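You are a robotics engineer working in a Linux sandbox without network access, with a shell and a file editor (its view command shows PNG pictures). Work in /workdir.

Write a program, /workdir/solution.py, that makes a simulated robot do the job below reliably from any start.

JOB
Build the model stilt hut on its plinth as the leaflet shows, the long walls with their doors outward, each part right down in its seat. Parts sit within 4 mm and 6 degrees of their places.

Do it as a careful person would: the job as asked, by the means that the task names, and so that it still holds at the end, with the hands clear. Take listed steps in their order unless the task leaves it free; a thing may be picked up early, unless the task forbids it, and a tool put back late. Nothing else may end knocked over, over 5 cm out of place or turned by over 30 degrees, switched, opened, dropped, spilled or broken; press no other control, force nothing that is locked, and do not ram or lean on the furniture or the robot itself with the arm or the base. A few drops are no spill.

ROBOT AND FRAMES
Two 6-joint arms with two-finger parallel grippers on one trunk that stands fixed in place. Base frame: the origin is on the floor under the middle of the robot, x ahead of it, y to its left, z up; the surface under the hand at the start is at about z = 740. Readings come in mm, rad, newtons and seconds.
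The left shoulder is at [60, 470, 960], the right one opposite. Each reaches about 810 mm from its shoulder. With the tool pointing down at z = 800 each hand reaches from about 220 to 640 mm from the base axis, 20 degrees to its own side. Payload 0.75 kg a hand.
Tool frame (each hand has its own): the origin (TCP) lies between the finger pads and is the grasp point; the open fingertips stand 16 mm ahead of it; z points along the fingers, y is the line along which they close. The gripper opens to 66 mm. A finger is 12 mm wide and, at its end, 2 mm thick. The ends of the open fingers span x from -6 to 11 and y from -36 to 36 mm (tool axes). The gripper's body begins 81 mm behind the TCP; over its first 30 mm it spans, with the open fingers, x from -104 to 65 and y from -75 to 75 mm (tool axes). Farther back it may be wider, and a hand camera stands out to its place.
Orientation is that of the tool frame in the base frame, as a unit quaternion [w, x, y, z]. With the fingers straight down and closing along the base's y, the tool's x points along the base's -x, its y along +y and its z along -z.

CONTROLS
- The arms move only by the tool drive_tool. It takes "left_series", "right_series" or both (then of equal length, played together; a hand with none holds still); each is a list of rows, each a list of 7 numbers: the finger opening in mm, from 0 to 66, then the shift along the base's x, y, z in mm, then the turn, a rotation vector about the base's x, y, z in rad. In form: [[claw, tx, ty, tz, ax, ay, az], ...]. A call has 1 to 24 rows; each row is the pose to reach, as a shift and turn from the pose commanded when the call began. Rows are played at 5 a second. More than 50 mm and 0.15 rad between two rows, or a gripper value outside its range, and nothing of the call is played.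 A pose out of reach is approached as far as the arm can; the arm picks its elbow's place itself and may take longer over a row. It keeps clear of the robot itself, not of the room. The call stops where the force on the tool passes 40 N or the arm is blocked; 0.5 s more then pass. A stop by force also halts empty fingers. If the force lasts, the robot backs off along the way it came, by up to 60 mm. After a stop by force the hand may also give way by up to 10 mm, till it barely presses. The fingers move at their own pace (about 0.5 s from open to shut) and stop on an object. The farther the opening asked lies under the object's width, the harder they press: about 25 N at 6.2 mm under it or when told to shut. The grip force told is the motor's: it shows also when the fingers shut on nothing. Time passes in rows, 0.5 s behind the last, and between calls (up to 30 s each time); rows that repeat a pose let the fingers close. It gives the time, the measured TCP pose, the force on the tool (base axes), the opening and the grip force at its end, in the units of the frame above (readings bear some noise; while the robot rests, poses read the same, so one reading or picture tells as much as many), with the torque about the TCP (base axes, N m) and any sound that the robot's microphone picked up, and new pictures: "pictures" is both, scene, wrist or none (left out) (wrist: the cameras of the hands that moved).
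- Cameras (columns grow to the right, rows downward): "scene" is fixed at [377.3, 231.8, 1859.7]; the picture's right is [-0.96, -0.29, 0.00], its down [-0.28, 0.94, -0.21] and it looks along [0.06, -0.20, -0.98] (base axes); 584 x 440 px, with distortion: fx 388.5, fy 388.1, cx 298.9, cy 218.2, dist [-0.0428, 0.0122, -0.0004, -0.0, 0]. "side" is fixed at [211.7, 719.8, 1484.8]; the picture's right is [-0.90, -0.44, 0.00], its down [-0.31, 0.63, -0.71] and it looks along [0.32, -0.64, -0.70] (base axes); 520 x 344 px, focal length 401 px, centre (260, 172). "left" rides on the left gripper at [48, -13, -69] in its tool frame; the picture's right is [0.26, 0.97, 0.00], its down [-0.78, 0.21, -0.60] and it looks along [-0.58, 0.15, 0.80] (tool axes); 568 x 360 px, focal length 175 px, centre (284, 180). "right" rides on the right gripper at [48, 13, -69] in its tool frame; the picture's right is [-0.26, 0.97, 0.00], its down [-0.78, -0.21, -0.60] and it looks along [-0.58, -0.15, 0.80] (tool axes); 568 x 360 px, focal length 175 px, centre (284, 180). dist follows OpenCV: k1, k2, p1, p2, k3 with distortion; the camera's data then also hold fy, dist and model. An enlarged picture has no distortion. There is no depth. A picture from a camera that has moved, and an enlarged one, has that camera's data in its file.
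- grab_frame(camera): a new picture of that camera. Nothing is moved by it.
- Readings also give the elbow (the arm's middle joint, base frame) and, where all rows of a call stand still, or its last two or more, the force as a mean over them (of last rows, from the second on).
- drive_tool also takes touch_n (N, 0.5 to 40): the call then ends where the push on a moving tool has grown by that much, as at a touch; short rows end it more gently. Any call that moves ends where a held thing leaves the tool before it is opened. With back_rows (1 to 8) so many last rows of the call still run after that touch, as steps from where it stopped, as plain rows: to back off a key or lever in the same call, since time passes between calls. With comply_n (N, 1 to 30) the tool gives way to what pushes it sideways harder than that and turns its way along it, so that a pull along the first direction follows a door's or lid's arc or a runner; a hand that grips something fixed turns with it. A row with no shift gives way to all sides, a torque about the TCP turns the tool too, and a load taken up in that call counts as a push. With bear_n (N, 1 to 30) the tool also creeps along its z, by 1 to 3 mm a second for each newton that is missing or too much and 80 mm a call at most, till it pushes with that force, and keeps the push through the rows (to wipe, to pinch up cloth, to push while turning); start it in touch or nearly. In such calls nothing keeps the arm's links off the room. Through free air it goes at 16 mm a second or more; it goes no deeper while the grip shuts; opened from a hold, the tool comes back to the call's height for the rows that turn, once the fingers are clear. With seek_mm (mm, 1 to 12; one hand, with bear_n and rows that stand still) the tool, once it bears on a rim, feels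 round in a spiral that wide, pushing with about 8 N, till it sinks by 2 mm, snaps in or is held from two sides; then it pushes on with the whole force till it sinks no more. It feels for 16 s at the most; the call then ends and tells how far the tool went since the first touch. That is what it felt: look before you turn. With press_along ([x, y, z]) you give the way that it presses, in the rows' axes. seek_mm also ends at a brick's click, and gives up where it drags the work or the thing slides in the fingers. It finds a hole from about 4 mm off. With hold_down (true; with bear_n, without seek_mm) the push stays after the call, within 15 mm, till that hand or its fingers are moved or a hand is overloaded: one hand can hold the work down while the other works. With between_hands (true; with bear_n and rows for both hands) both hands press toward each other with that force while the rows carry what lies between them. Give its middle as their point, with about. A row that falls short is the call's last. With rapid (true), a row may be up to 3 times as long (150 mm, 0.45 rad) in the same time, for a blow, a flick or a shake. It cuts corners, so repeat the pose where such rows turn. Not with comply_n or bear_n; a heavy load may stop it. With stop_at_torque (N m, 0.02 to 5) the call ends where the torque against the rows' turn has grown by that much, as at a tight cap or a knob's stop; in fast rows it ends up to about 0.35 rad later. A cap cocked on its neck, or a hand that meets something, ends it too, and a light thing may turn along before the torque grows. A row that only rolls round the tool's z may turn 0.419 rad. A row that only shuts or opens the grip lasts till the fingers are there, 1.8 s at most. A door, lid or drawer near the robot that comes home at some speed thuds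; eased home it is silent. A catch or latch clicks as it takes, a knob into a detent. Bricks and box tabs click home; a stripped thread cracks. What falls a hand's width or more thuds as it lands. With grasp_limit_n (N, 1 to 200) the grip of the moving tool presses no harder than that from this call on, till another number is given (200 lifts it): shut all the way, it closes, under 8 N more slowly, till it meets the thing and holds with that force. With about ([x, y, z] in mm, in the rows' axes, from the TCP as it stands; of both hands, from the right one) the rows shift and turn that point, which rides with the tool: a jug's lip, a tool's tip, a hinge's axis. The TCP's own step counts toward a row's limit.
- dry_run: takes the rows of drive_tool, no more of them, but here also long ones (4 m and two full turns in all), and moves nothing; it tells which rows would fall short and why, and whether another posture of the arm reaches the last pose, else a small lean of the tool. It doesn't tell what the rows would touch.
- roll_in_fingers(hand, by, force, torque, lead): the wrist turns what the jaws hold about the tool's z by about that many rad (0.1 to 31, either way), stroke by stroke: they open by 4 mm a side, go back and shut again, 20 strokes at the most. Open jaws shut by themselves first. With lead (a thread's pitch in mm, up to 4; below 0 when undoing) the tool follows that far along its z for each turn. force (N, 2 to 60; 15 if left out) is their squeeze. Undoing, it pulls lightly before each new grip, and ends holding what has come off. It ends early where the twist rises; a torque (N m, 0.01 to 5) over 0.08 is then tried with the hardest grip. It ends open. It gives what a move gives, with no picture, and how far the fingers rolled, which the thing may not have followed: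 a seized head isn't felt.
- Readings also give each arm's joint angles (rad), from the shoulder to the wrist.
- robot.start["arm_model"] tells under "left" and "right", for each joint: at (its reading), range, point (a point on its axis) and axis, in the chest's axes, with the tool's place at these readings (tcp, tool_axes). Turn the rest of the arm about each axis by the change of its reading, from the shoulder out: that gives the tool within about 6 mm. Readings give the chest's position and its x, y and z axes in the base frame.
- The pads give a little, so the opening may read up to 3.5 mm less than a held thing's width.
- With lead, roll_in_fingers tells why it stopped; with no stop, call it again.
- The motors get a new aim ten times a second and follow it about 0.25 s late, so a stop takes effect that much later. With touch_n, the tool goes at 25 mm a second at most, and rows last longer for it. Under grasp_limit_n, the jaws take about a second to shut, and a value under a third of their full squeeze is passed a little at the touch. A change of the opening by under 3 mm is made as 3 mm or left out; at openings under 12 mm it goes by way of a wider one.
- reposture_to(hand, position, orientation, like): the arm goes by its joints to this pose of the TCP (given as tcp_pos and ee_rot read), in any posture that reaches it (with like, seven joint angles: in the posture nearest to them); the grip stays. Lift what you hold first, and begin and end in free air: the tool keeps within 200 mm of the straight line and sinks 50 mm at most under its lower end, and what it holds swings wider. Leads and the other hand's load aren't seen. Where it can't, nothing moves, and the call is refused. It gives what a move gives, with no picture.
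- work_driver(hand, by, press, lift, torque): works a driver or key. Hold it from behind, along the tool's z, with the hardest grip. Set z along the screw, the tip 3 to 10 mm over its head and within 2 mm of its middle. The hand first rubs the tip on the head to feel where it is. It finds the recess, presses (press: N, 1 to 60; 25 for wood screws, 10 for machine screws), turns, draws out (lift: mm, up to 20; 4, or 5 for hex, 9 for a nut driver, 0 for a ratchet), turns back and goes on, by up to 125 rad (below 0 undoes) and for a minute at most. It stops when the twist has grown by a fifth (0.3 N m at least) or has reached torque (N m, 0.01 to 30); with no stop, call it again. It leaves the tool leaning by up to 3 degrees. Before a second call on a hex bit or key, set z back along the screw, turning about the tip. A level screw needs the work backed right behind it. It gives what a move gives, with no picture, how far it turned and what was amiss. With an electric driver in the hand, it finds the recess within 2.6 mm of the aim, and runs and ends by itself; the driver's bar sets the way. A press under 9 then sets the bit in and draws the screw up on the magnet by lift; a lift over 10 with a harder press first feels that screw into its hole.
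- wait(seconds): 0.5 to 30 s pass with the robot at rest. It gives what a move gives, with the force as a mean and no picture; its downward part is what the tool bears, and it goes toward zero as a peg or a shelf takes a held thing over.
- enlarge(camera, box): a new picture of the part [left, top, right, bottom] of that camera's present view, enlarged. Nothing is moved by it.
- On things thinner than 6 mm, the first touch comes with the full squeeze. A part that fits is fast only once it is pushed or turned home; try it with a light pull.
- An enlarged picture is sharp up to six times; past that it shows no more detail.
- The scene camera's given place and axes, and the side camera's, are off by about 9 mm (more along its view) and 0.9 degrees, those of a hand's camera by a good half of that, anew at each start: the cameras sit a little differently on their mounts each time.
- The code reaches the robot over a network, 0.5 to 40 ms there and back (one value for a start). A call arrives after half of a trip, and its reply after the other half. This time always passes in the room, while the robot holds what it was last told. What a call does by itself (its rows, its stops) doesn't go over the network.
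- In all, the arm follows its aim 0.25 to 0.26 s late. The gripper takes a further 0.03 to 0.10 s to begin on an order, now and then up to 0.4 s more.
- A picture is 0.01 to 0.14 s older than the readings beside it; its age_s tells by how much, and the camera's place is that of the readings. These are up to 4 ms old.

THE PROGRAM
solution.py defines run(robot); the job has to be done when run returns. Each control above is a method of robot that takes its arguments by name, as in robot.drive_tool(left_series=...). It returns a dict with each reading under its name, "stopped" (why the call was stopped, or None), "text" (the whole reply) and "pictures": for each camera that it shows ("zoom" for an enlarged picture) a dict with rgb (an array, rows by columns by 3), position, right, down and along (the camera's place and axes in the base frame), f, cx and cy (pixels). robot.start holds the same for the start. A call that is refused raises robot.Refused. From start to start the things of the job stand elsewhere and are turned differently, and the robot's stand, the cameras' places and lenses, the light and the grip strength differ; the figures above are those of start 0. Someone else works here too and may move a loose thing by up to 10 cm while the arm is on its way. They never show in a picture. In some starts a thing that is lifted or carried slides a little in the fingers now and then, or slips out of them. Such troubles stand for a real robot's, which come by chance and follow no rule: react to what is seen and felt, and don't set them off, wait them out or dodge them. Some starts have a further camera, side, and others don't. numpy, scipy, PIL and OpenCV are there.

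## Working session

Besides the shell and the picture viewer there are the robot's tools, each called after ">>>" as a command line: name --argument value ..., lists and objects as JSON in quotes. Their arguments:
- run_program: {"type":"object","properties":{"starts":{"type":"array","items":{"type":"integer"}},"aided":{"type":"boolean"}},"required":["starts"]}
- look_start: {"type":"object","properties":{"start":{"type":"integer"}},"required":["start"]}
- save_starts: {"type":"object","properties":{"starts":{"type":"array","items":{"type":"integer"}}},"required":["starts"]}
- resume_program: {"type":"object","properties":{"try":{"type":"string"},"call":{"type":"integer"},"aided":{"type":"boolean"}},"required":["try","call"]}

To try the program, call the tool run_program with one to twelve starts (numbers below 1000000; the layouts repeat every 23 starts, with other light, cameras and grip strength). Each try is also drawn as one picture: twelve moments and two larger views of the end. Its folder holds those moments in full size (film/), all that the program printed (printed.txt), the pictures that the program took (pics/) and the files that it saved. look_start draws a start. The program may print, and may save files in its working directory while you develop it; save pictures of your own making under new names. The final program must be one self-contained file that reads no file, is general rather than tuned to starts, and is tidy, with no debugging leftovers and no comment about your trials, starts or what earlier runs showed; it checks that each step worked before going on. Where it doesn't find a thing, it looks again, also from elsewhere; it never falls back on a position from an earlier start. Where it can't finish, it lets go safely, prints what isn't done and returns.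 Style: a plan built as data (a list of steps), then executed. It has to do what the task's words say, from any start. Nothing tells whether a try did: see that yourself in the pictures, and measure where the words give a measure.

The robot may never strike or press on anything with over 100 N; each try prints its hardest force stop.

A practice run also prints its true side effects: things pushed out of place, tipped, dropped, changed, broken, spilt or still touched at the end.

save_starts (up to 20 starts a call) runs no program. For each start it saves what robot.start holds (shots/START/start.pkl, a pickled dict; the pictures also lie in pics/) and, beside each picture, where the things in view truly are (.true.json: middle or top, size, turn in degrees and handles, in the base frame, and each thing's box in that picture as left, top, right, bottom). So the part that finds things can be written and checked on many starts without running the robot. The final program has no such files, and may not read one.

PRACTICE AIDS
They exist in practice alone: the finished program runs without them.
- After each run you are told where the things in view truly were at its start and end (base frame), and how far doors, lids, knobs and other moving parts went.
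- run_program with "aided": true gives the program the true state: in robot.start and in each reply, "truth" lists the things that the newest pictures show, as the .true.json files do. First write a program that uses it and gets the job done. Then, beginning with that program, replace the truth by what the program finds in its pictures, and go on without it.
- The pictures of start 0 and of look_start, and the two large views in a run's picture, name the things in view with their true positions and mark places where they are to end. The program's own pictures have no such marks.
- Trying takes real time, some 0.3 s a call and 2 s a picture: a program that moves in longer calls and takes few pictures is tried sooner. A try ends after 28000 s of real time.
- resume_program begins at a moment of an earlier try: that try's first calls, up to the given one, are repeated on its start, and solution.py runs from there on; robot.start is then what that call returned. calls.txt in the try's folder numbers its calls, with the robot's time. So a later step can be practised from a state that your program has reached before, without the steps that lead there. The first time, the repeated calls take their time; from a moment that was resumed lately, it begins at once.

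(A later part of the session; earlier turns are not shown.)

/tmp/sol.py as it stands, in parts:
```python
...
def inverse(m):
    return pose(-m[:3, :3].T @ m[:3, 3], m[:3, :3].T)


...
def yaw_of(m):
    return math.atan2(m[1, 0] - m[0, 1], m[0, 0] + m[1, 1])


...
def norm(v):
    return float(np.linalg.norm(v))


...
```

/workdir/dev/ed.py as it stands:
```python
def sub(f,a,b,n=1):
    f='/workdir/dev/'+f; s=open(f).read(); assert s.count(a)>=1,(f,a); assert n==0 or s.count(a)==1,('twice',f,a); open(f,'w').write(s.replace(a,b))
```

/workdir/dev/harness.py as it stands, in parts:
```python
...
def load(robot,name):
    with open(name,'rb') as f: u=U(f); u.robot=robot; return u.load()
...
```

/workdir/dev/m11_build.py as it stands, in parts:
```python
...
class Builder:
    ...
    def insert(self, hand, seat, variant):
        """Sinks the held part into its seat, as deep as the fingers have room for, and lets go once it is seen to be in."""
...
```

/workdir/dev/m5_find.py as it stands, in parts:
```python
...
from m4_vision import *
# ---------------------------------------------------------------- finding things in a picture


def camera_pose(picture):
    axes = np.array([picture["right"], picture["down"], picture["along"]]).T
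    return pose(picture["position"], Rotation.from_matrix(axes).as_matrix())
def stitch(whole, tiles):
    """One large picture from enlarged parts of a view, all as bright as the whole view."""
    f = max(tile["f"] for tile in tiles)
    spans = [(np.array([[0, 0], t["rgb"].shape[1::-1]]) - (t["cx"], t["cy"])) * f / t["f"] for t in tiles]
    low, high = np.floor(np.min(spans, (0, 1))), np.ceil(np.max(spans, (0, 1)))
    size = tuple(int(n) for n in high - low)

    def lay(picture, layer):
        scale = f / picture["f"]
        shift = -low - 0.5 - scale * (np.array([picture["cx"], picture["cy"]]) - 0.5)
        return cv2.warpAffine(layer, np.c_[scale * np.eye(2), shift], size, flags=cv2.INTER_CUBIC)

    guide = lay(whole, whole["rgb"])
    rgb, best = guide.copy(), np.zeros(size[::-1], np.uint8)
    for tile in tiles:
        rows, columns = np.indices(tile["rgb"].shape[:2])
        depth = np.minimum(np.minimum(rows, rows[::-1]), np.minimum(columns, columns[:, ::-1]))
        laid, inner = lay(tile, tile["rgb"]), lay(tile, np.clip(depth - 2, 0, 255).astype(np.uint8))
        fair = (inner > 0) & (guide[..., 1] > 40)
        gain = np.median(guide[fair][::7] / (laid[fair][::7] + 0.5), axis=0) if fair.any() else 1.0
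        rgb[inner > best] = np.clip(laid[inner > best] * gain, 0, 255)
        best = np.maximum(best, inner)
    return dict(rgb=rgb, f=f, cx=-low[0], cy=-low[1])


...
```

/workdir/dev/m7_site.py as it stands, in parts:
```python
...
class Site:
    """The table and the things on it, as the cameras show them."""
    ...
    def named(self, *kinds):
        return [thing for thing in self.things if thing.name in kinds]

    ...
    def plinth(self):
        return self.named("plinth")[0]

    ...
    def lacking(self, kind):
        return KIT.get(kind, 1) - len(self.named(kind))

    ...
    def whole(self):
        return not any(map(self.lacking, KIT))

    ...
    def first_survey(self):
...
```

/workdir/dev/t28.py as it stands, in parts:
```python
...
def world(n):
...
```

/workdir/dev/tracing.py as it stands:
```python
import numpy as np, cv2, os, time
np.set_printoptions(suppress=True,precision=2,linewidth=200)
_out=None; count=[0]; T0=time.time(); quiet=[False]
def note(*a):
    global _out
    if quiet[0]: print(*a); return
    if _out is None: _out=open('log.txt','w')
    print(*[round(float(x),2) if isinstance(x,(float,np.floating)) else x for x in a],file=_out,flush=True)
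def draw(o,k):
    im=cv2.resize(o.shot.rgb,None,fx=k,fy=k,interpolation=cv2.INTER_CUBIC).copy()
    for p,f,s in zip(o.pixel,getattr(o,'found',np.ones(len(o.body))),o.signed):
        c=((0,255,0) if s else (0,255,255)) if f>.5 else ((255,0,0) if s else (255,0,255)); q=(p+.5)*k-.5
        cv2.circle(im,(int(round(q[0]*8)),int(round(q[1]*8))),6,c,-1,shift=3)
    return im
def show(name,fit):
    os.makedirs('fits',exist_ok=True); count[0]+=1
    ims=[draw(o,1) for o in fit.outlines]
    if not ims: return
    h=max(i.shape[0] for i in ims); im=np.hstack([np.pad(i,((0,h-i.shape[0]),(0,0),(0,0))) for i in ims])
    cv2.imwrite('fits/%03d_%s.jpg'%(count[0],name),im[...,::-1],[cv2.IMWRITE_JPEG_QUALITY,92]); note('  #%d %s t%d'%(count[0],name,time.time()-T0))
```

```bash
cd /workdir; cat > dev/t51.py <<'E'
"offline survey on recorded pictures: t51.py [-v] runs..."
import sys; sys.path.insert(0,'/workdir/dev')
from m7_site import *
import tracing, glob, json, os, time, m7_site
def pic(f):
    J=json.load(open(f[:-3]+'json')); J['rgb']=cv2.imread(f)[...,::-1].copy(); return J
class Fake:
    def __init__(s,run):
        fs=sorted(glob.glob('runs/%s/pics/*.png'%run),key=lambda f:int(os.path.basename(f).split('_')[0]))
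        s.start=dict(pictures={'scene':pic('runs/%s/pics/000_scene.png'%run)})
        k=next(i for i,f in enumerate(fs) if f.endswith('_scene.png') and '/000_' not in f); s.whole=pic(fs[k]); s.tiles=[]
        for f in fs[k+1:]:
            if not f.endswith('zoom.png'): break
            p=pic(f)
            if p['position']!=s.whole['position']: break
            s.tiles.append(p)
    def grab_frame(s,camera): return dict(pictures={camera:s.whole})
    def enlarge(s,camera,box):
        mid=np.array([(box[0]+box[2])/2-s.whole['cx'],(box[1]+box[3])/2-s.whole['cy']])/s.whole['f']
        return dict(pictures=dict(zoom=min(s.tiles,key=lambda t:norm(np.array([292-t['cx'],221-t['cy']])/t['f']-mid))))
NAMES={'hut plinth':'plinth','dark stilt':'stilt','dark beam':'beam','deck board':'deck','long wall':'wall','white end wall':'end','roof half':'roof','white railing':'railing'}
def truth(run):
    n=int(run.split('start')[1])%23; T=json.load(open(glob.glob('shots/%d/**/*scene.true.json'%n,recursive=True)[0])); T=T['things'] if isinstance(T,dict) else T
    out=[]
    for t in T:
        k=NAMES.get(t['name']) or next((k for k in ('boat','stairs','flag','rack','leaflet') if k in t['name']),None)
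        out.append((k or t['name'],np.array(t.get('centre',t.get('middle',[0,0,0]))),t))
    return out
if __name__=='__main__':
    verbose='-v' in sys.argv
    for run in [a for a in sys.argv[1:] if a!='-v']:
        m7_site.note=print if verbose else (lambda *a:None)
        m7_site.show=lambda name,fit: cv2.imwrite('v/s_%s.jpg'%run.split('start')[1],tracing.draw(fit.outlines[0],1)[...,::-1],[1,90])
        t0=time.time(); site=Site(Fake(run))
        try: site.first_survey()
        except Trouble as e: print(run,e); continue
        T=truth(run); pl=next(c for k,c,_ in T if k=='plinth'); off=pl-site.plinth.middle; off[2]=0
        bad=[];weak=[]
        for b in site.named(*KIT):
            d=min([norm((b.middle+off-c)[:2]) for k,c,_ in T if k==b.name],default=-1)
            if d>22: bad.append('%s %.2f'%(b.name,b.rating))
            elif not b.sure: weak.append('%s %.2f'%(b.name,b.rating))
        lf=site.named('leaflet')[0]; rel=inverse(site.table.world)
        tl=[c for k,c,_ in T if k=='leaflet']
        print(run,'L%d'%(int(run.split('start')[1])%23),'missing',{k:site.lacking(k) for k in KIT if site.lacking(k)},'false',bad,'weak',weak,'table',(site.table.world[:2,3]+off[:2]).round(),round(yaw_of(site.table.world)/DEG,1),'leaf',(rel@lf.world)[:2,3].round(),round(yaw_of(rel@lf.world)/DEG,1),(lf.middle+off-tl[0])[:2].round() if tl else '','%.0fs'%(time.time()-t0),flush=True)
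E
python3 - <<'E'
import json,glob
f=glob.glob('/workdir/shots/19/**/*scene.true.json',recursive=True); print(f); T=json.load(open(f[0])); T=T['things'] if isinstance(T,dict) else T
print([t['name'] for t in T]); print(T[-1])
E
(python3 dev/t51.py 047_start65 047_start100{0,1,2,3,4} > /tmp/a.txt 2>&1 &); python3 dev/t51.py 047_start100{5,6,7,8,9} 047_start1010; sleep 5; cat /tmp/a.txt
```

```text
['/workdir/shots/19/pics/000_scene.true.json']
['hut plinth', 'dark stilt', 'dark stilt', 'dark stilt', 'dark stilt', 'dark beam', 'deck board', 'long wall', 'white end wall', 'roof half', 'white railing', 'dark beam', 'deck board', 'long wall', 'white end wall', 'roof half']
{'name': 'roof half', 'centre': [596.0, -408.0, 762.0], 'size': [56.0, 94.0, 45.0], 'yaw': 89.0, 'tilt': 0, 'foot_top_z': [740.0, 785.0]}
047_start1005 L16 missing {'flag': 1} false ['railing 1.84'] weak [] table [535.  31.] 0.2 leaf [94. -0.] -0.0  22s
047_start1006 L17 missing {} false ['railing 1.75'] weak [] table [536.  83.] 0.1 leaf [ 88. -34.] 2.1  18s
047_start1007 L18 missing {} false ['railing 1.77'] weak [] table [535.  76.] 0.3 leaf [94.  4.] 0.4  19s
047_start1008 L19 missing {} false ['railing 1.83'] weak [] table [ 586. -117.] -0.1 leaf [92. -1.] -0.2  20s
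047_start1009 L20 missing {} false ['railing 1.45'] weak [] table [536.  32.] 0.9 leaf [100. -31.] 0.7  21s
047_start1010 L21 missing {} false ['railing 1.55'] weak ['flag 1.25'] table [635.  29.] -0.5 leaf [ 88. -12.] 2.4  22s
047_start65 L19 missing {'railing': 1, 'end': 2, 'flag': 1} false ['railing 1.18'] weak ['boat 1.20'] table [617. -66.] 4.8 leaf [ 81. -47.] -4.2  32s
047_start1000 L11 missing {} false ['railing 1.83'] weak ['flag 1.25'] table [636. -71.] 0.4 leaf [ 59. -10.] -0.7  21s
047_start1001 L12 missing {} false ['railing 1.81'] weak [] table [588. -70.] -0.8 leaf [94. -5.] -0.9  19s
047_start1002 L13 missing {'railing': 1, 'flag': 1} false ['end 0.90'] weak ['railing 1.13'] table [584. -20.] -0.8 leaf [98. -1.] 0.2  28s
047_start1003 L14 missing {} false ['railing 1.79'] weak ['flag 1.26'] table [535. -69.] 0.7 leaf [95.  1.] -0.5  19s
```

```bash
cd /workdir; tail -1 /tmp/a.txt; python3 -c "
import cv2,numpy as np
a=[cv2.imread('v/s_%s.jpg'%s) for s in (1002,1005)]; print([i.shape for i in a])
a=[cv2.resize(i,None,fx=1000/i.shape[0],fy=1000/i.shape[0],interpolation=cv2.INTER_AREA) for i in a]
cv2.imwrite('v/a.jpg',np.hstack(a),[1,90])"
```

```text
047_start1003 L14 missing {} false ['railing 1.79'] weak ['flag 1.26'] table [535. -69.] 0.7 leaf [95.  1.] -0.5  19s
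[(1332, 1568, 3), (1473, 1126, 3)]
```

View /workdir/v/a.jpg

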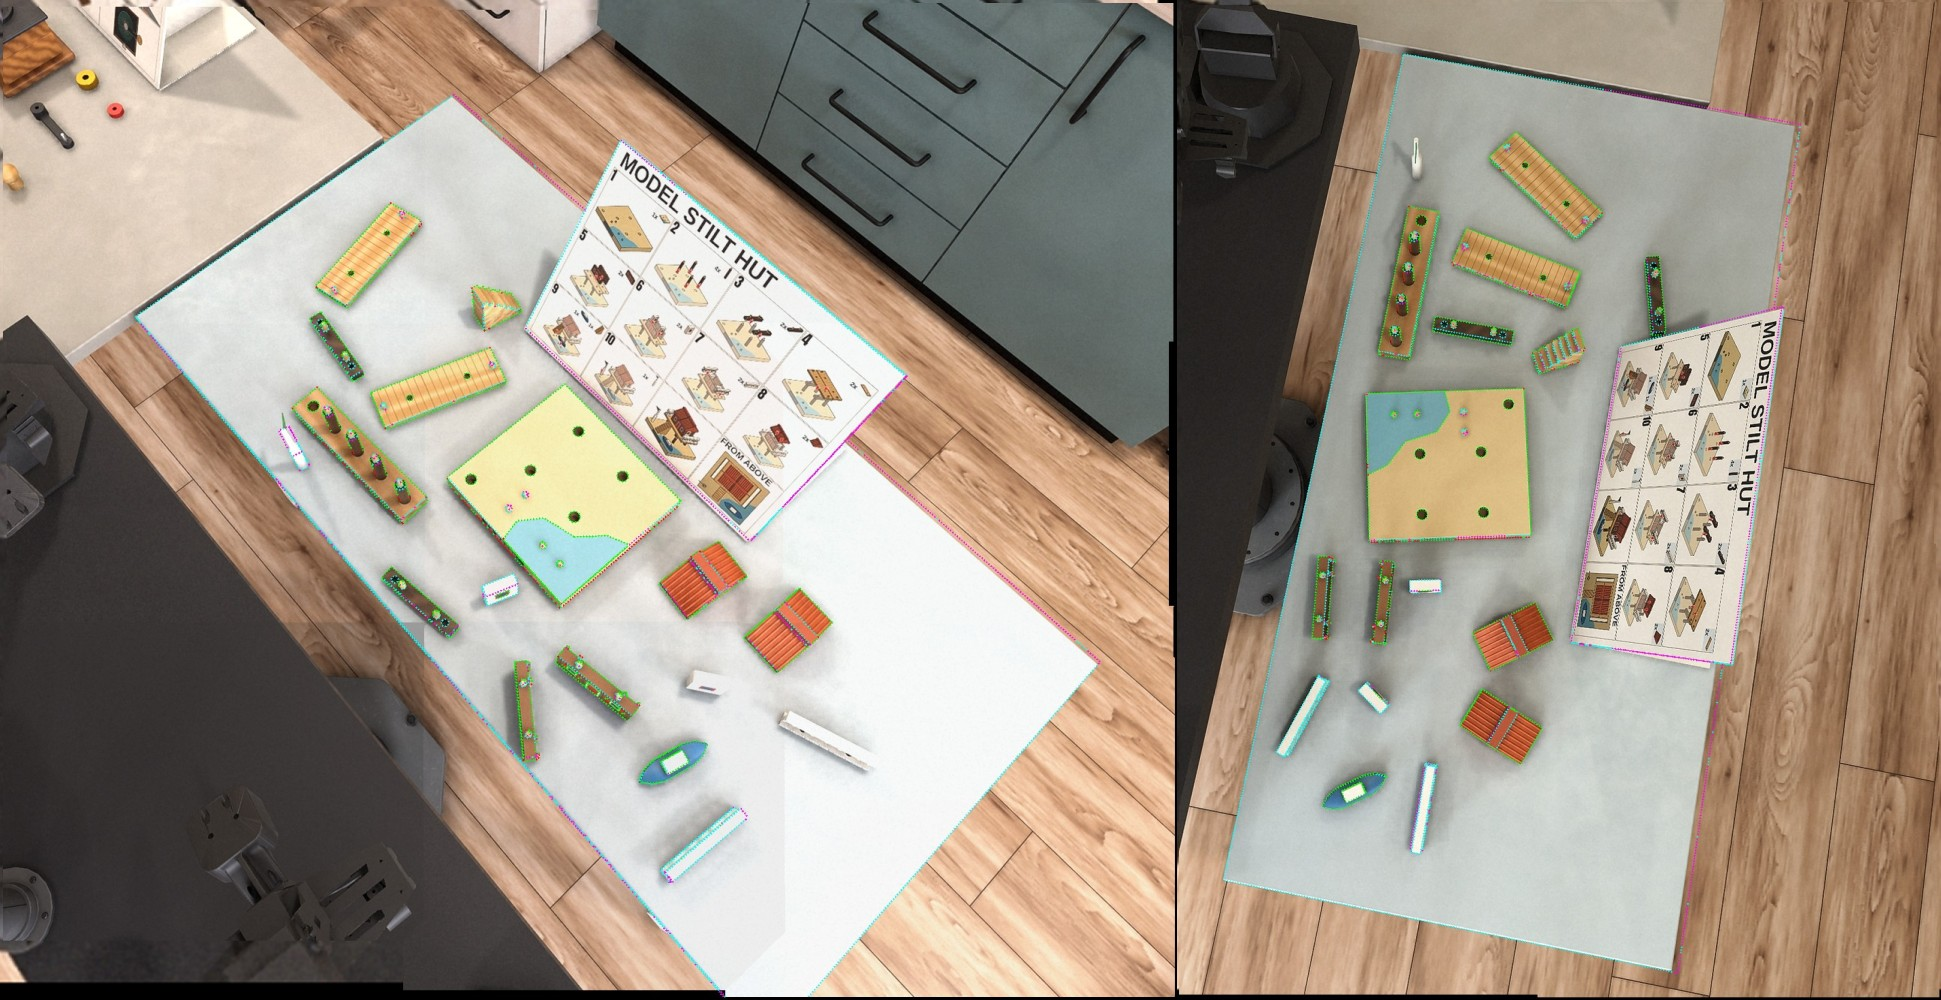

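```bash
cd /workdir; mkdir -p bak/r046; cp dev/m*.py bak/r046/; cat > /tmp/e.py <<'E'
import sys; sys.path.insert(0,'/workdir/dev')
from ed import sub
sub('m5_find.py','''    """One large picture from enlarged parts of a view, all as bright as the whole view."""''','''    """One large picture from enlarged parts of a view, no brighter than they or the whole view, which fills in where they glare."""''')
sub('m5_find.py','''    rgb, best = guide.copy(), np.zeros(size[::-1], np.uint8)
    for tile in tiles:
        rows, columns = np.indices(tile["rgb"].shape[:2])
        depth = np.minimum(np.minimum(rows, rows[::-1]), np.minimum(columns, columns[:, ::-1]))
        laid, inner = lay(tile, tile["rgb"]), lay(tile, np.clip(depth - 2, 0, 255).astype(np.uint8))
        fair = (inner > 0) & (guide[..., 1] > 40)
        gain = np.median(guide[fair][::7] / (laid[fair][::7] + 0.5), axis=0) if fair.any() else 1.0
        rgb[inner > best] = np.clip(laid[inner > best] * gain, 0, 255)
        best = np.maximum(best, inner)
    return dict(rgb=rgb, f=f, cx=-low[0], cy=-low[1])
''','''    rgb, best, gains = guide.astype(np.float32), np.zeros(size[::-1], np.uint8), []
    for tile in tiles:
        rows, columns = np.indices(tile["rgb"].shape[:2])
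        depth = np.minimum(np.minimum(rows, rows[::-1]), np.minimum(columns, columns[:, ::-1]))
        laid, inner = lay(tile, tile["rgb"]), lay(tile, np.clip(depth - 2, 0, 255).astype(np.uint8))
        given, own = guide[inner > 0][::5], laid[inner > 0][::5] + 0.5
        fair = (given[:, 1] > 40) & (given.max(1) < GLARE) & (own.max(1) < GLARE)
        fair &= given[:, 1] >= np.median(given[fair, 1]) if fair.any() else False
        gains.append(np.median(given[fair] / own[fair], axis=0) if fair.any() else np.ones(3))
        given, own = guide[inner > best], laid[inner > best]
        glare = np.clip((own - GLARE + 0.0) / 8, 0, 1)
        rgb[inner > best] = own * gains[-1] + glare * np.maximum(given - own * gains[-1], 0)
        best = np.maximum(best, inner)
    rgb /= max(np.median(gains, axis=0).min(), 1)
    return dict(rgb=np.clip(rgb, 0, 255).astype(np.uint8), f=f, cx=-low[0], cy=-low[1])
''')
sub('m5_find.py','(own - GLARE + 0.0)','(own - GLARE)')
sub('m5_find.py','''# ---------------------------------------------------------------- finding things in a picture

''','''# ---------------------------------------------------------------- finding things in a picture

GLARE = 243.0

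''')
E
python3 /tmp/e.py; python3 dev/t51.py -v 047_start65 | sed 's/np.float64//g' | cut -c1-200 | tail -7 & python3 dev/t51.py -v 047_start1002 047_start1005| sed 's/np.float64//g' | grep -E "^(rail|end|flag|047)" | cut -c1-200 > /tmp/a.txt; wait; cat /tmp/a.txt; python3 -c "
import cv2,numpy as np
a=[cv2.imread('v/s_%s.jpg'%s) for s in (65,1002)]
a=[cv2.resize(i,None,fx=950/i.shape[0],fy=950/i.shape[0],interpolation=cv2.INTER_AREA) for i in a]
cv2.imwrite('v/a.jpg',np.hstack(a),[1,90])"
```

```text
wall [((1.77), 432, -320, 740, 0), ((1.65), 334, -298, 740, 0), ((1.41), 334, -298, 740, 0), ((1.15), 432, -320, 740, 0)]
stairs [((1.68), 662, 203, 740, 0), ((0.55), 661, 203, 740, 0), ((0.49), 660, 193, 740, 0)]
boat [((1.3), 398, -511, 740, 0)]
railing [((0.43), 282, -495, 740, 0), ((0.39), 284, -554, 740, 0), ((0.18), 278, -527, 740, 0), ((0.16), 277, -519, 740, 0)]
end [((0.16), 290, -511, 740, 0), ((0.16), 303, -375, 740, 0), ((0.16), 322, -414, 740, 0), ((0.12), 856, 182, 740, 0)]
flag [((0.29), 590, -362, 740, 0), ((0.26), 588, -355, 740, 0), ((0.25), 593, -355, 740, 0)]
047_start65 L19 missing {'railing': 2, 'end': 2, 'flag': 1, 'stilt': 1} false [] weak ['boat 1.30'] table [ 584. -118.] 0.7 leaf [97.  9.] 0.1  20s
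railing [((1.43), 374, -453, 740, 0), ((1.08), 359, -451, 740, 0), ((0.16), 437, -87, 740, 0)]
railing [((0.16), 437, -87, 740, 0)]
end [((1.43), 402, -84, 740, 0), ((0.96), 334, 240, 740, 0), ((0.92), 506, -333, 740, 0), ((0.87), 332, 240, 740, 0)]
end [((0.96), 334, 240, 740, 0), ((0.92), 506, -333, 740, 0), ((0.87), 332, 240, 740, 0)]
flag [((0.2), 355, -632, 740, 0), ((0.18), 356, -630, 740, 0), ((0.17), 356, -630, 740, 0)]
047_start1002 L13 missing {'railing': 1, 'flag': 1} false ['end 0.96'] weak [] table [584. -20.] -0.8 leaf [98. -1.] 0.4  22s
railing [((1.84), 288, -335, 740, 0), ((1.58), 469, -419, 740, 0), ((1.57), 469, -419, 740, 0), ((1.27), 282, -355, 740, 0)]
end [((1.6), 377, -293, 740, 0), ((1.55), 415, -137, 740, 0), ((0.65), 281, 462, 740, 0), ((0.54), 414, -137, 740, 0)]
flag [((1.1), 284, 452, 740, 0), ((1.09), 285, 452, 740, 0), ((0.69), 284, 452, 740, 0)]
047_start1005 L16 missing {} false ['railing 1.84'] weak ['flag 1.10'] table [535.  31.] 0.2 leaf [94. -0.] -0.0  15s
```

View /workdir/v/a.jpg

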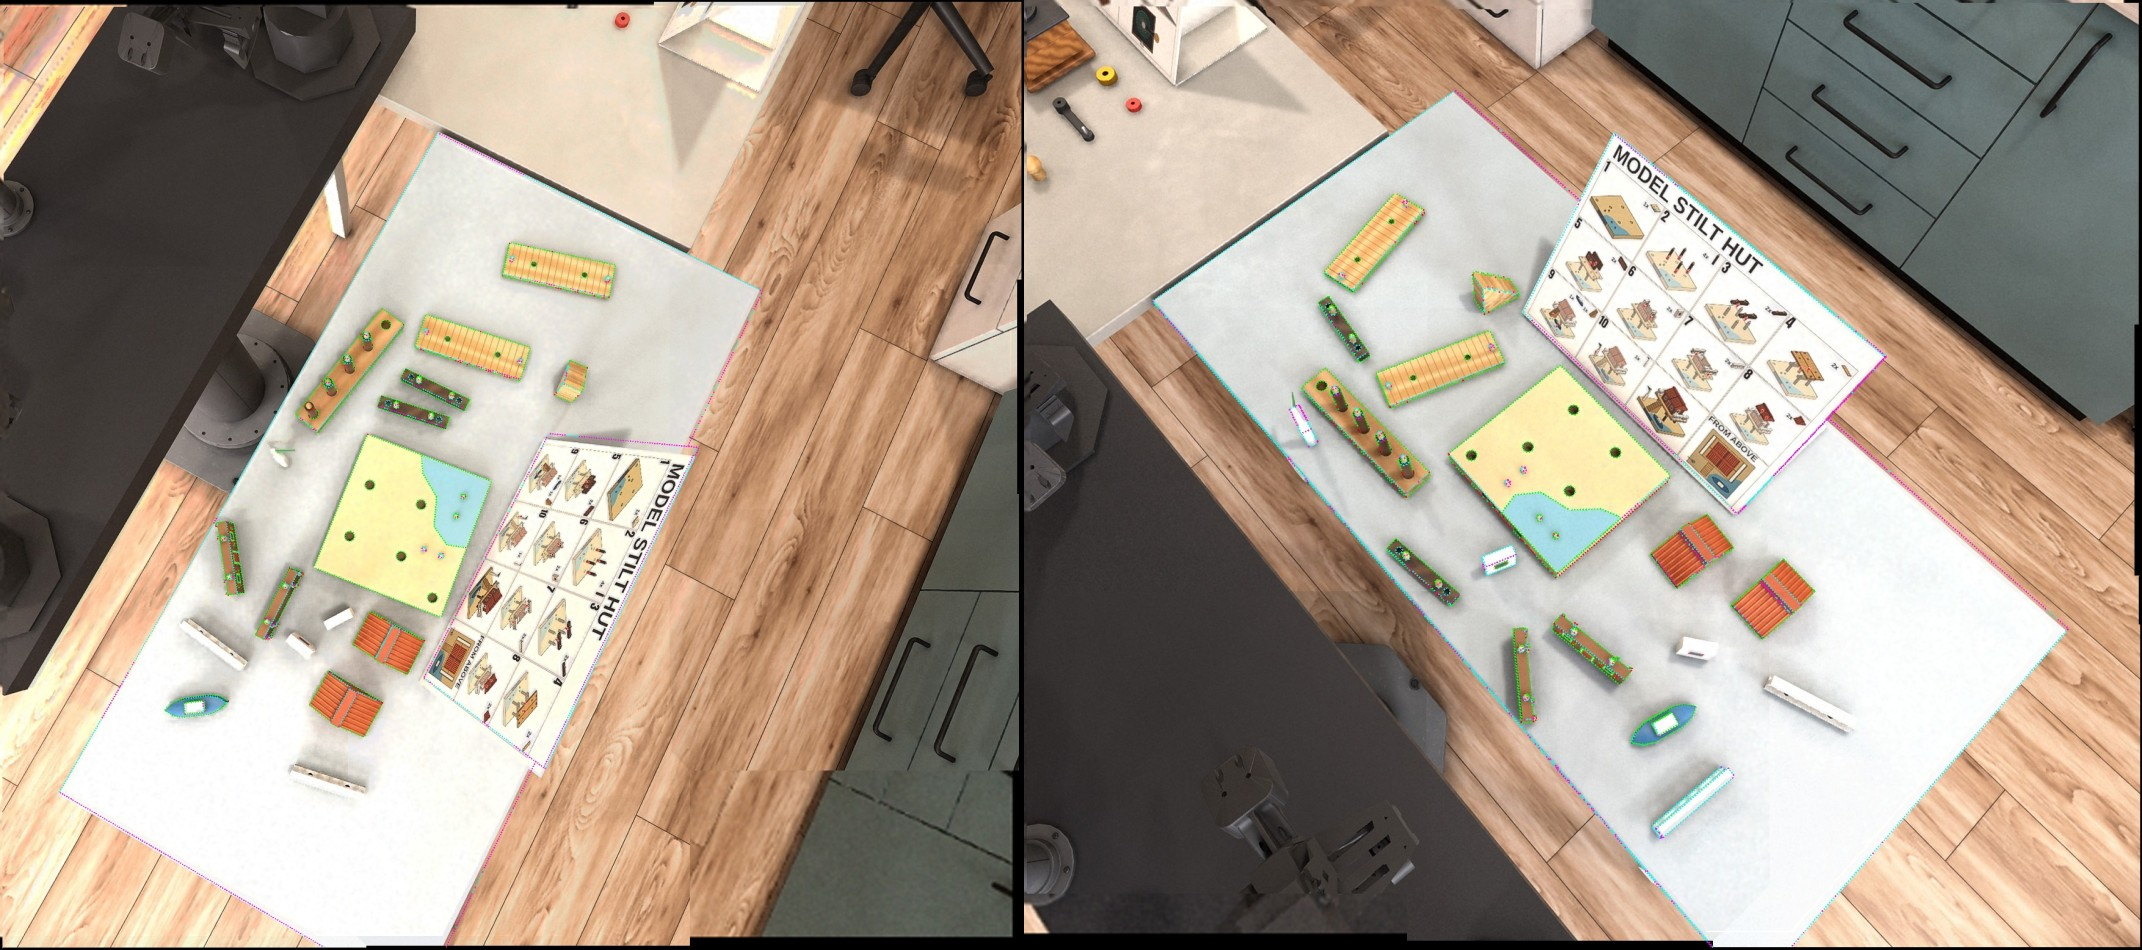

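```bash
cd /workdir; ls; wc -l dev/m*.py; cat dev/cfg.json; cat dev/m5_find.py
```

```text
bak
dev
mont.py
pics
runs
shots
solution.py
start0
stats.py
v
   288 dev/m10_choose.py
   379 dev/m11_build.py
   132 dev/m1_math.py
   115 dev/m2_solid.py
   209 dev/m3_kit.py
   289 dev/m4_vision.py
   214 dev/m5_find.py
   250 dev/m6_arm.py
   242 dev/m7_site.py
   213 dev/m8_plan.py
   395 dev/m9_hand.py
  2726 total
{}
from m3_kit import *
from m4_vision import *
# ---------------------------------------------------------------- finding things in a picture

GLARE = 243.0


def camera_pose(picture):
    axes = np.array([picture["right"], picture["down"], picture["along"]]).T
    return pose(picture["position"], Rotation.from_matrix(axes).as_matrix())


def stitch(whole, tiles):
    """One large picture from enlarged parts of a view, no brighter than they or the whole view, which fills in where they glare."""
    f = max(tile["f"] for tile in tiles)
    spans = [(np.array([[0, 0], t["rgb"].shape[1::-1]]) - (t["cx"], t["cy"])) * f / t["f"] for t in tiles]
    low, high = np.floor(np.min(spans, (0, 1))), np.ceil(np.max(spans, (0, 1)))
    size = tuple(int(n) for n in high - low)

    def lay(picture, layer):
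        scale = f / picture["f"]
        shift = -low - 0.5 - scale * (np.array([picture["cx"], picture["cy"]]) - 0.5)
        return cv2.warpAffine(layer, np.c_[scale * np.eye(2), shift], size, flags=cv2.INTER_CUBIC)

    guide = lay(whole, whole["rgb"])
    rgb, best, gains = guide.astype(np.float32), np.zeros(size[::-1], np.uint8), []
    for tile in tiles:
        rows, columns = np.indices(tile["rgb"].shape[:2])
        depth = np.minimum(np.minimum(rows, rows[::-1]), np.minimum(columns, columns[:, ::-1]))
        laid, inner = lay(tile, tile["rgb"]), lay(tile, np.clip(depth - 2, 0, 255).astype(np.uint8))
        given, own = guide[inner > 0][::5], laid[inner > 0][::5] + 0.5
        fair = (given[:, 1] > 40) & (given.max(1) < GLARE) & (own.max(1) < GLARE)
        fair &= given[:, 1] >= np.median(given[fair, 1]) if fair.any() else False
        gains.append(np.median(given[fair] / own[fair], axis=0) if fair.any() else np.ones(3))
        given, own = guide[inner > best], laid[inner > best]
        glare = np.clip((own - GLARE) / 8, 0, 1)
        rgb[inner > best] = own * gains[-1] + glare * np.maximum(given - own * gains[-1], 0)
        best = np.maximum(best, inner)
    rgb /= max(np.median(gains, axis=0).min(), 1)
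    return dict(rgb=np.clip(rgb, 0, 255).astype(np.uint8), f=f, cx=-low[0], cy=-low[1])


def tint_of(colour):
    """Redness, blueness and brightness, as logarithms."""
    log = np.log(np.asarray(colour, np.float32) + DARK_LEVEL)
    return np.stack([log[..., 0] - log[..., 1], log[..., 2] - log[..., 1], log[..., 1]], -1)


def misfit(gap, width, shade, shine):
    """The squared size of a difference of tints, where so much shade and shine cost nothing."""
    too_far = np.maximum(0, np.maximum(gap[..., 2] - shine, -gap[..., 2] - shade))
    return (gap[..., 0] ** 2 + gap[..., 1] ** 2) / width ** 2 + (too_far / 0.06) ** 2


def hue_vote(shot, body, others):
    """From -1 to 1: whether the pixels that a body would cover have its hue rather than that of what lies behind it."""
    others = [other for other in others if other is not body]
    columns, rows = np.mgrid[3:shot.size[0]:6, 3:shot.size[1]:6].reshape(2, -1)
    with_it, without = (Hits(shot, bodies, np.c_[columns, rows]) for bodies in ([body] + others, others))
    colours = cv2.blur(shot.rgb, (3, 3))[rows, columns]
    seen, own, behind = (tint_of(c)[:, :2] for c in (colours, PALETTE[with_it.material], PALETTE[without.material]))
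    fair = (colours.max(1) > 45) & (colours.max(1) < 250) & with_it.drawn
    rest = fair & (with_it.body > 0)
    seen = seen - (np.median((seen - own)[rest], axis=0) if rest.any() else 0)
    telling = fair & (with_it.body == 0) & (without.material != UNKNOWN) & (np.linalg.norm(own - behind, axis=1) > 0.2)
    votes = np.sign(np.square(seen - behind).sum(1) - np.square(seen - own).sum(1))[telling]
    return votes.sum() / (len(votes) + 40)


class Tints:
    """How much each pixel of a shot looks like each material, from -1 to 1, judged against the table's colour."""

    def __init__(self, shot, distance):
        self.shot, self.distance, self.maps = shot, distance, {}
        self.step = max(1, round(1.6 * shot.f / distance))
        tint = tint_of(cv2.resize(shot.rgb, None, fx=1 / self.step, fy=1 / self.step, interpolation=cv2.INTER_AREA))
        spots = shot.project([(x, y, TABLE_Z) for x in range(320, 800, 10) for y in range(-520, 520, 10)])
        cells = self.cells(spots[shot.holds(spots, 4)], tint.shape)
        v, u = np.indices(tint.shape[:2], np.float32) / tint.shape[1] - 0.4
        terms = np.stack([np.ones_like(u), u, v, u * u, u * v, v * v], -1)
        samples, at, trend = tint[cells], terms[cells], np.zeros((6, 3))
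        greyish = (abs(samples[:, :2] - tint_of(PALETTE[0])[:2]).max(1) < 0.13) & (samples[:, 2] > 4.3)
        level = np.median(samples[greyish], axis=0) if greyish.any() else tint_of(PALETTE[0])
        for width in (0.05, 0.035, 0.025, 0.02):
            weight = np.exp(-0.5 * np.square((samples - level - at @ trend) / (width, width, 4 * width)).sum(1))[:, None]
            trend = np.linalg.solve(at.T @ (weight * at) + 0.1 * np.eye(6), at.T @ (weight * (samples - level)))
        self.tint = tint - level - terms @ trend.astype(np.float32)
        self.unlike_table = misfit(self.tint, 0.025, 0.6, 0.05)
        self.open = np.ones(tint.shape[:2], np.float32)
        self.maps[MATERIALS.index("white")] = self.maps[MATERIALS.index("shaded")] = self.whiteness()

    def cells(self, pixels, shape):
        cells = np.rint((pixels + 0.5) / self.step - 0.5).astype(int)
        return np.clip(cells[..., 1], 0, shape[0] - 1), np.clip(cells[..., 0], 0, shape[1] - 1)

    def whiteness(self):
        """White is brighter than the table or, in the shade, warmer than the table's shadows."""
        red, blue, bright = self.tint.transpose(2, 0, 1)
        apart = (red - blue + np.where(bright > 0, 0.6, 0.14) * bright - 0.04) / 0.035
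        plain = np.minimum((0.3 - (red - blue) - 0.3 * np.maximum(bright, 0)) / 0.05, (0.12 - abs(red + blue + 0.02)) / 0.04)
        return np.clip(np.minimum(np.maximum(apart, -0.6), np.minimum(plain, (bright + 0.9) / 0.2)), -1, 1)

    def likeness(self, material):
        if material not in self.maps:
            own = tint_of(PALETTE[material]) - tint_of(PALETTE[0])
            unlike = misfit(self.tint - own, 0.05 + 0.2 * norm(own[:2]), 0.75, 0.2 if PALETTE[material, 1] > 100 else 0.4)
            self.maps[material] = np.clip(np.minimum(1.2 - unlike / 4, (self.unlike_table - unlike - 1) / 3), -1, 1)
        return self.maps[material]

    def cover(self, bodies, table):
        """Leaves out the pixels that these bodies account for, and trusts those off the table by half."""
        shown, eye = np.zeros(self.open.shape, np.uint8), inverse(self.shot.frame.world)
        solids = [(apply(body.world, solid.corners), solid.material) for body in bodies for solid in body.shape.solids]
        for corners, material in sorted(solids, key=lambda item: item[0][:, 2].max()):
            corners = apply(eye, corners)
            if corners[:, 2].min() > 5:
                cells = np.rint((self.shot.pixels(corners) + 0.5) / self.step - 0.5).astype(np.int32)
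                cv2.fillConvexPoly(shown, cv2.convexHull(cells), material)
        pixels = (np.indices(shown.shape)[::-1].reshape(2, -1).T + 0.5) * self.step - 0.5
        ground = apply(inverse(table.world), self.shot.on_level(pixels, TABLE_Z))
        self.open[:] = np.where((abs(ground) < table.shape.high + 5).all(1), 1, 0.5).reshape(shown.shape)
        for material in np.unique(shown[shown > 0]):
            there = shown == material
            zone = cv2.dilate(there.astype(np.uint8), np.ones((3, 3))) > 0
            usual = np.median(self.tint[there], axis=0)
            width = max(0.04, 2.5 * np.median(np.linalg.norm((self.tint[there] - usual)[:, :2], axis=1)))
            novel = np.clip(misfit(self.tint[zone] - usual, width, 0.8, 0.45) / 3 - 1, 0, 1)
            self.open[zone] = np.minimum(self.open[zone], novel * (MATERIALS[material] not in ("paper", "black")))

    def read(self, materials, pixels):
        """Likeness at pixels (tries x points x 2) to the material of each point; 0 where nothing can be told."""
        rows, columns = self.cells(pixels, self.tint.shape)
        out = np.zeros(rows.shape, np.float32)
        for material in np.unique(materials):
            some = materials == material
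            out[:, some] = self.likeness(material)[rows[:, some], columns[:, some]]
        return out * self.open[rows, columns] * self.shot.holds(pixels)

    def table_pose(self):
        """The pose of the table top, from the near side of the largest patch of its colour."""
        bare = cv2.morphologyEx((self.unlike_table < 3).astype(np.uint8), cv2.MORPH_OPEN, np.ones((3, 3)))
        _, labels, stats, _ = cv2.connectedComponentsWithStats(bare, connectivity=4)
        rows, columns = np.nonzero(labels == 1 + stats[1:, cv2.CC_STAT_AREA].argmax())
        points = self.shot.on_level((np.c_[columns, rows] + 0.5) * self.step - 0.5, TABLE_Z)
        yaw = (cv2.minAreaRect(points[:, :2].astype(np.float32))[2] * DEG + math.pi / 4) % (math.pi / 2) - math.pi / 4

        def rim(axis, outermost):
            flat = points @ rot_z(yaw)
            strips = flat[:, 1 - axis] // 40
            return np.array([strip[outermost(strip[:, axis])] for strip in (flat[strips == s] for s in np.unique(strips))])

        near = rim(0, np.argmin)
        runs = near[len(near) // 3:] - near[:-(len(near) // 3)]
        yaw -= np.median(np.arctan2(runs[:, 0], runs[:, 1]))
        middle = np.mean([np.median(rim(1, outermost)[:, 1]) for outermost in (np.argmin, np.argmax)])
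        return upright(0, 0, TABLE_Z, yaw) @ pose((np.median(rim(0, np.argmin)[:, 0]) + SHAPES["table"].high[0], middle, 0))


class Stamp:
    """The pixels that a body covers in a shot and those just round it, with their materials."""

    def __init__(self, shot, body, others=(), count=500):
        self.anchor = shot.project(apply(body.world, body.shape.core))
        corners = shot.project(apply(body.world, body.shape.corners))
        low, high = corners.min(0), corners.max(0)
        pitch = math.sqrt(cv2.contourArea(cv2.convexHull(corners.astype(np.float32))) / count * 2.5) + 1e-3
        pitch = max(pitch, (high - low).max() / 60)
        grid = np.stack(np.meshgrid(*(np.arange(a - 2.2 * pitch, b + 2.2 * pitch, pitch) for a, b in zip(low, high))), -1)
        pixels = grid.reshape(-1, 2)
        alone = Hits(shot, [body], pixels)
        hits = Hits(shot, [body] + [o for o in others if o is not body], pixels) if others else alone
        inside = (hits.body == 0) & (shot.holds(pixels) if others else True)
        self.in_view = inside.sum() / ((alone.body == 0).sum() + 1e-9)
        self.materials = hits.material[inside]
        counts = np.bincount(self.materials, minlength=1)
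        self.main, self.weights = counts.argmax(), 1 / np.sqrt(counts[self.materials] + 0.1 * counts.max())
        round_it = cv2.dilate(inside.reshape(grid.shape[:2]).astype(np.uint8), np.ones((3, 3))).ravel() > 0
        self.inner, self.outer = pixels[inside] - self.anchor, pixels[round_it & (hits.material <= 0)] - self.anchor

    def scores(self, tints, anchors):
        """How well the colours fit with the body's middle at these pixels."""
        inner = tints.read(self.materials, anchors[:, None] + self.inner)
        outer = tints.read(np.full(len(self.outer), self.main), anchors[:, None] + self.outer)
        return inner @ self.weights / (self.weights.sum() + 1e-9) - np.maximum(outer, 0).sum(1) / (len(self.outer) + 1e-9)


def likely_poses(tints, kind, rests, spots, count):
    """The poses whose colours fit best, of a thing in any of these resting poses over any of these points."""
    shot, shape, found = tints.shot, SHAPES[kind], []
    promise = cv2.dilate(cv2.blur(tints.likeness(shape.solids[0].material) * tints.open, (3, 3)), np.ones((11, 11)))
    for rest in rests:
        middle = apply(rest, shape.core)
        points = spots + (0, 0, middle[2] - TABLE_Z)
        anchors = shot.project(points)
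        hopeful = (promise[tints.cells(anchors, promise.shape)] > 0.4) & shot.holds(anchors)
        points, anchors = points[hopeful], anchors[hopeful]
        blocks = np.unique(points // (tints.distance / 8.5), axis=0, return_inverse=True)[1].ravel()
        turns = int(np.clip(1.25 * np.linalg.norm((apply(rest, shape.corners) - middle)[:, :2], axis=1).max(), 16, 48)) // 4 * 4
        needed = turns // 2 if kind in TWOFOLD and rest[2, 2] > 0.99 else turns
        for block, turn in itertools.product(np.unique(blocks), range(needed)):
            rows = np.flatnonzero(blocks == block)
            centred = upright(0, 0, 0, 2 * math.pi * turn / turns) @ shifted(rest, -middle)
            stamp = Stamp(shot, Body(kind, shape, shifted(centred, points[rows].mean(0))), count=250)
            scores = stamp.scores(tints, anchors[rows])
            found += [(scores[i], shifted(centred, points[rows[i]])) for i in np.argsort(-scores)[:12] if scores[i] > 0.1]
    found.sort(key=lambda item: -item[0])
    kept = []
    for score, place in found:
        rivals = [other for other in kept if norm(apply(other, shape.core) - apply(place, shape.core)) < 0.4 * shape.radius]
        if len(rivals) < 4 and all(norm(other[:3, :3] - place[:3, :3]) > 0.7 for other in rivals):
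            kept.append(place)
            if len(kept) == count:
                break
    return kept
```

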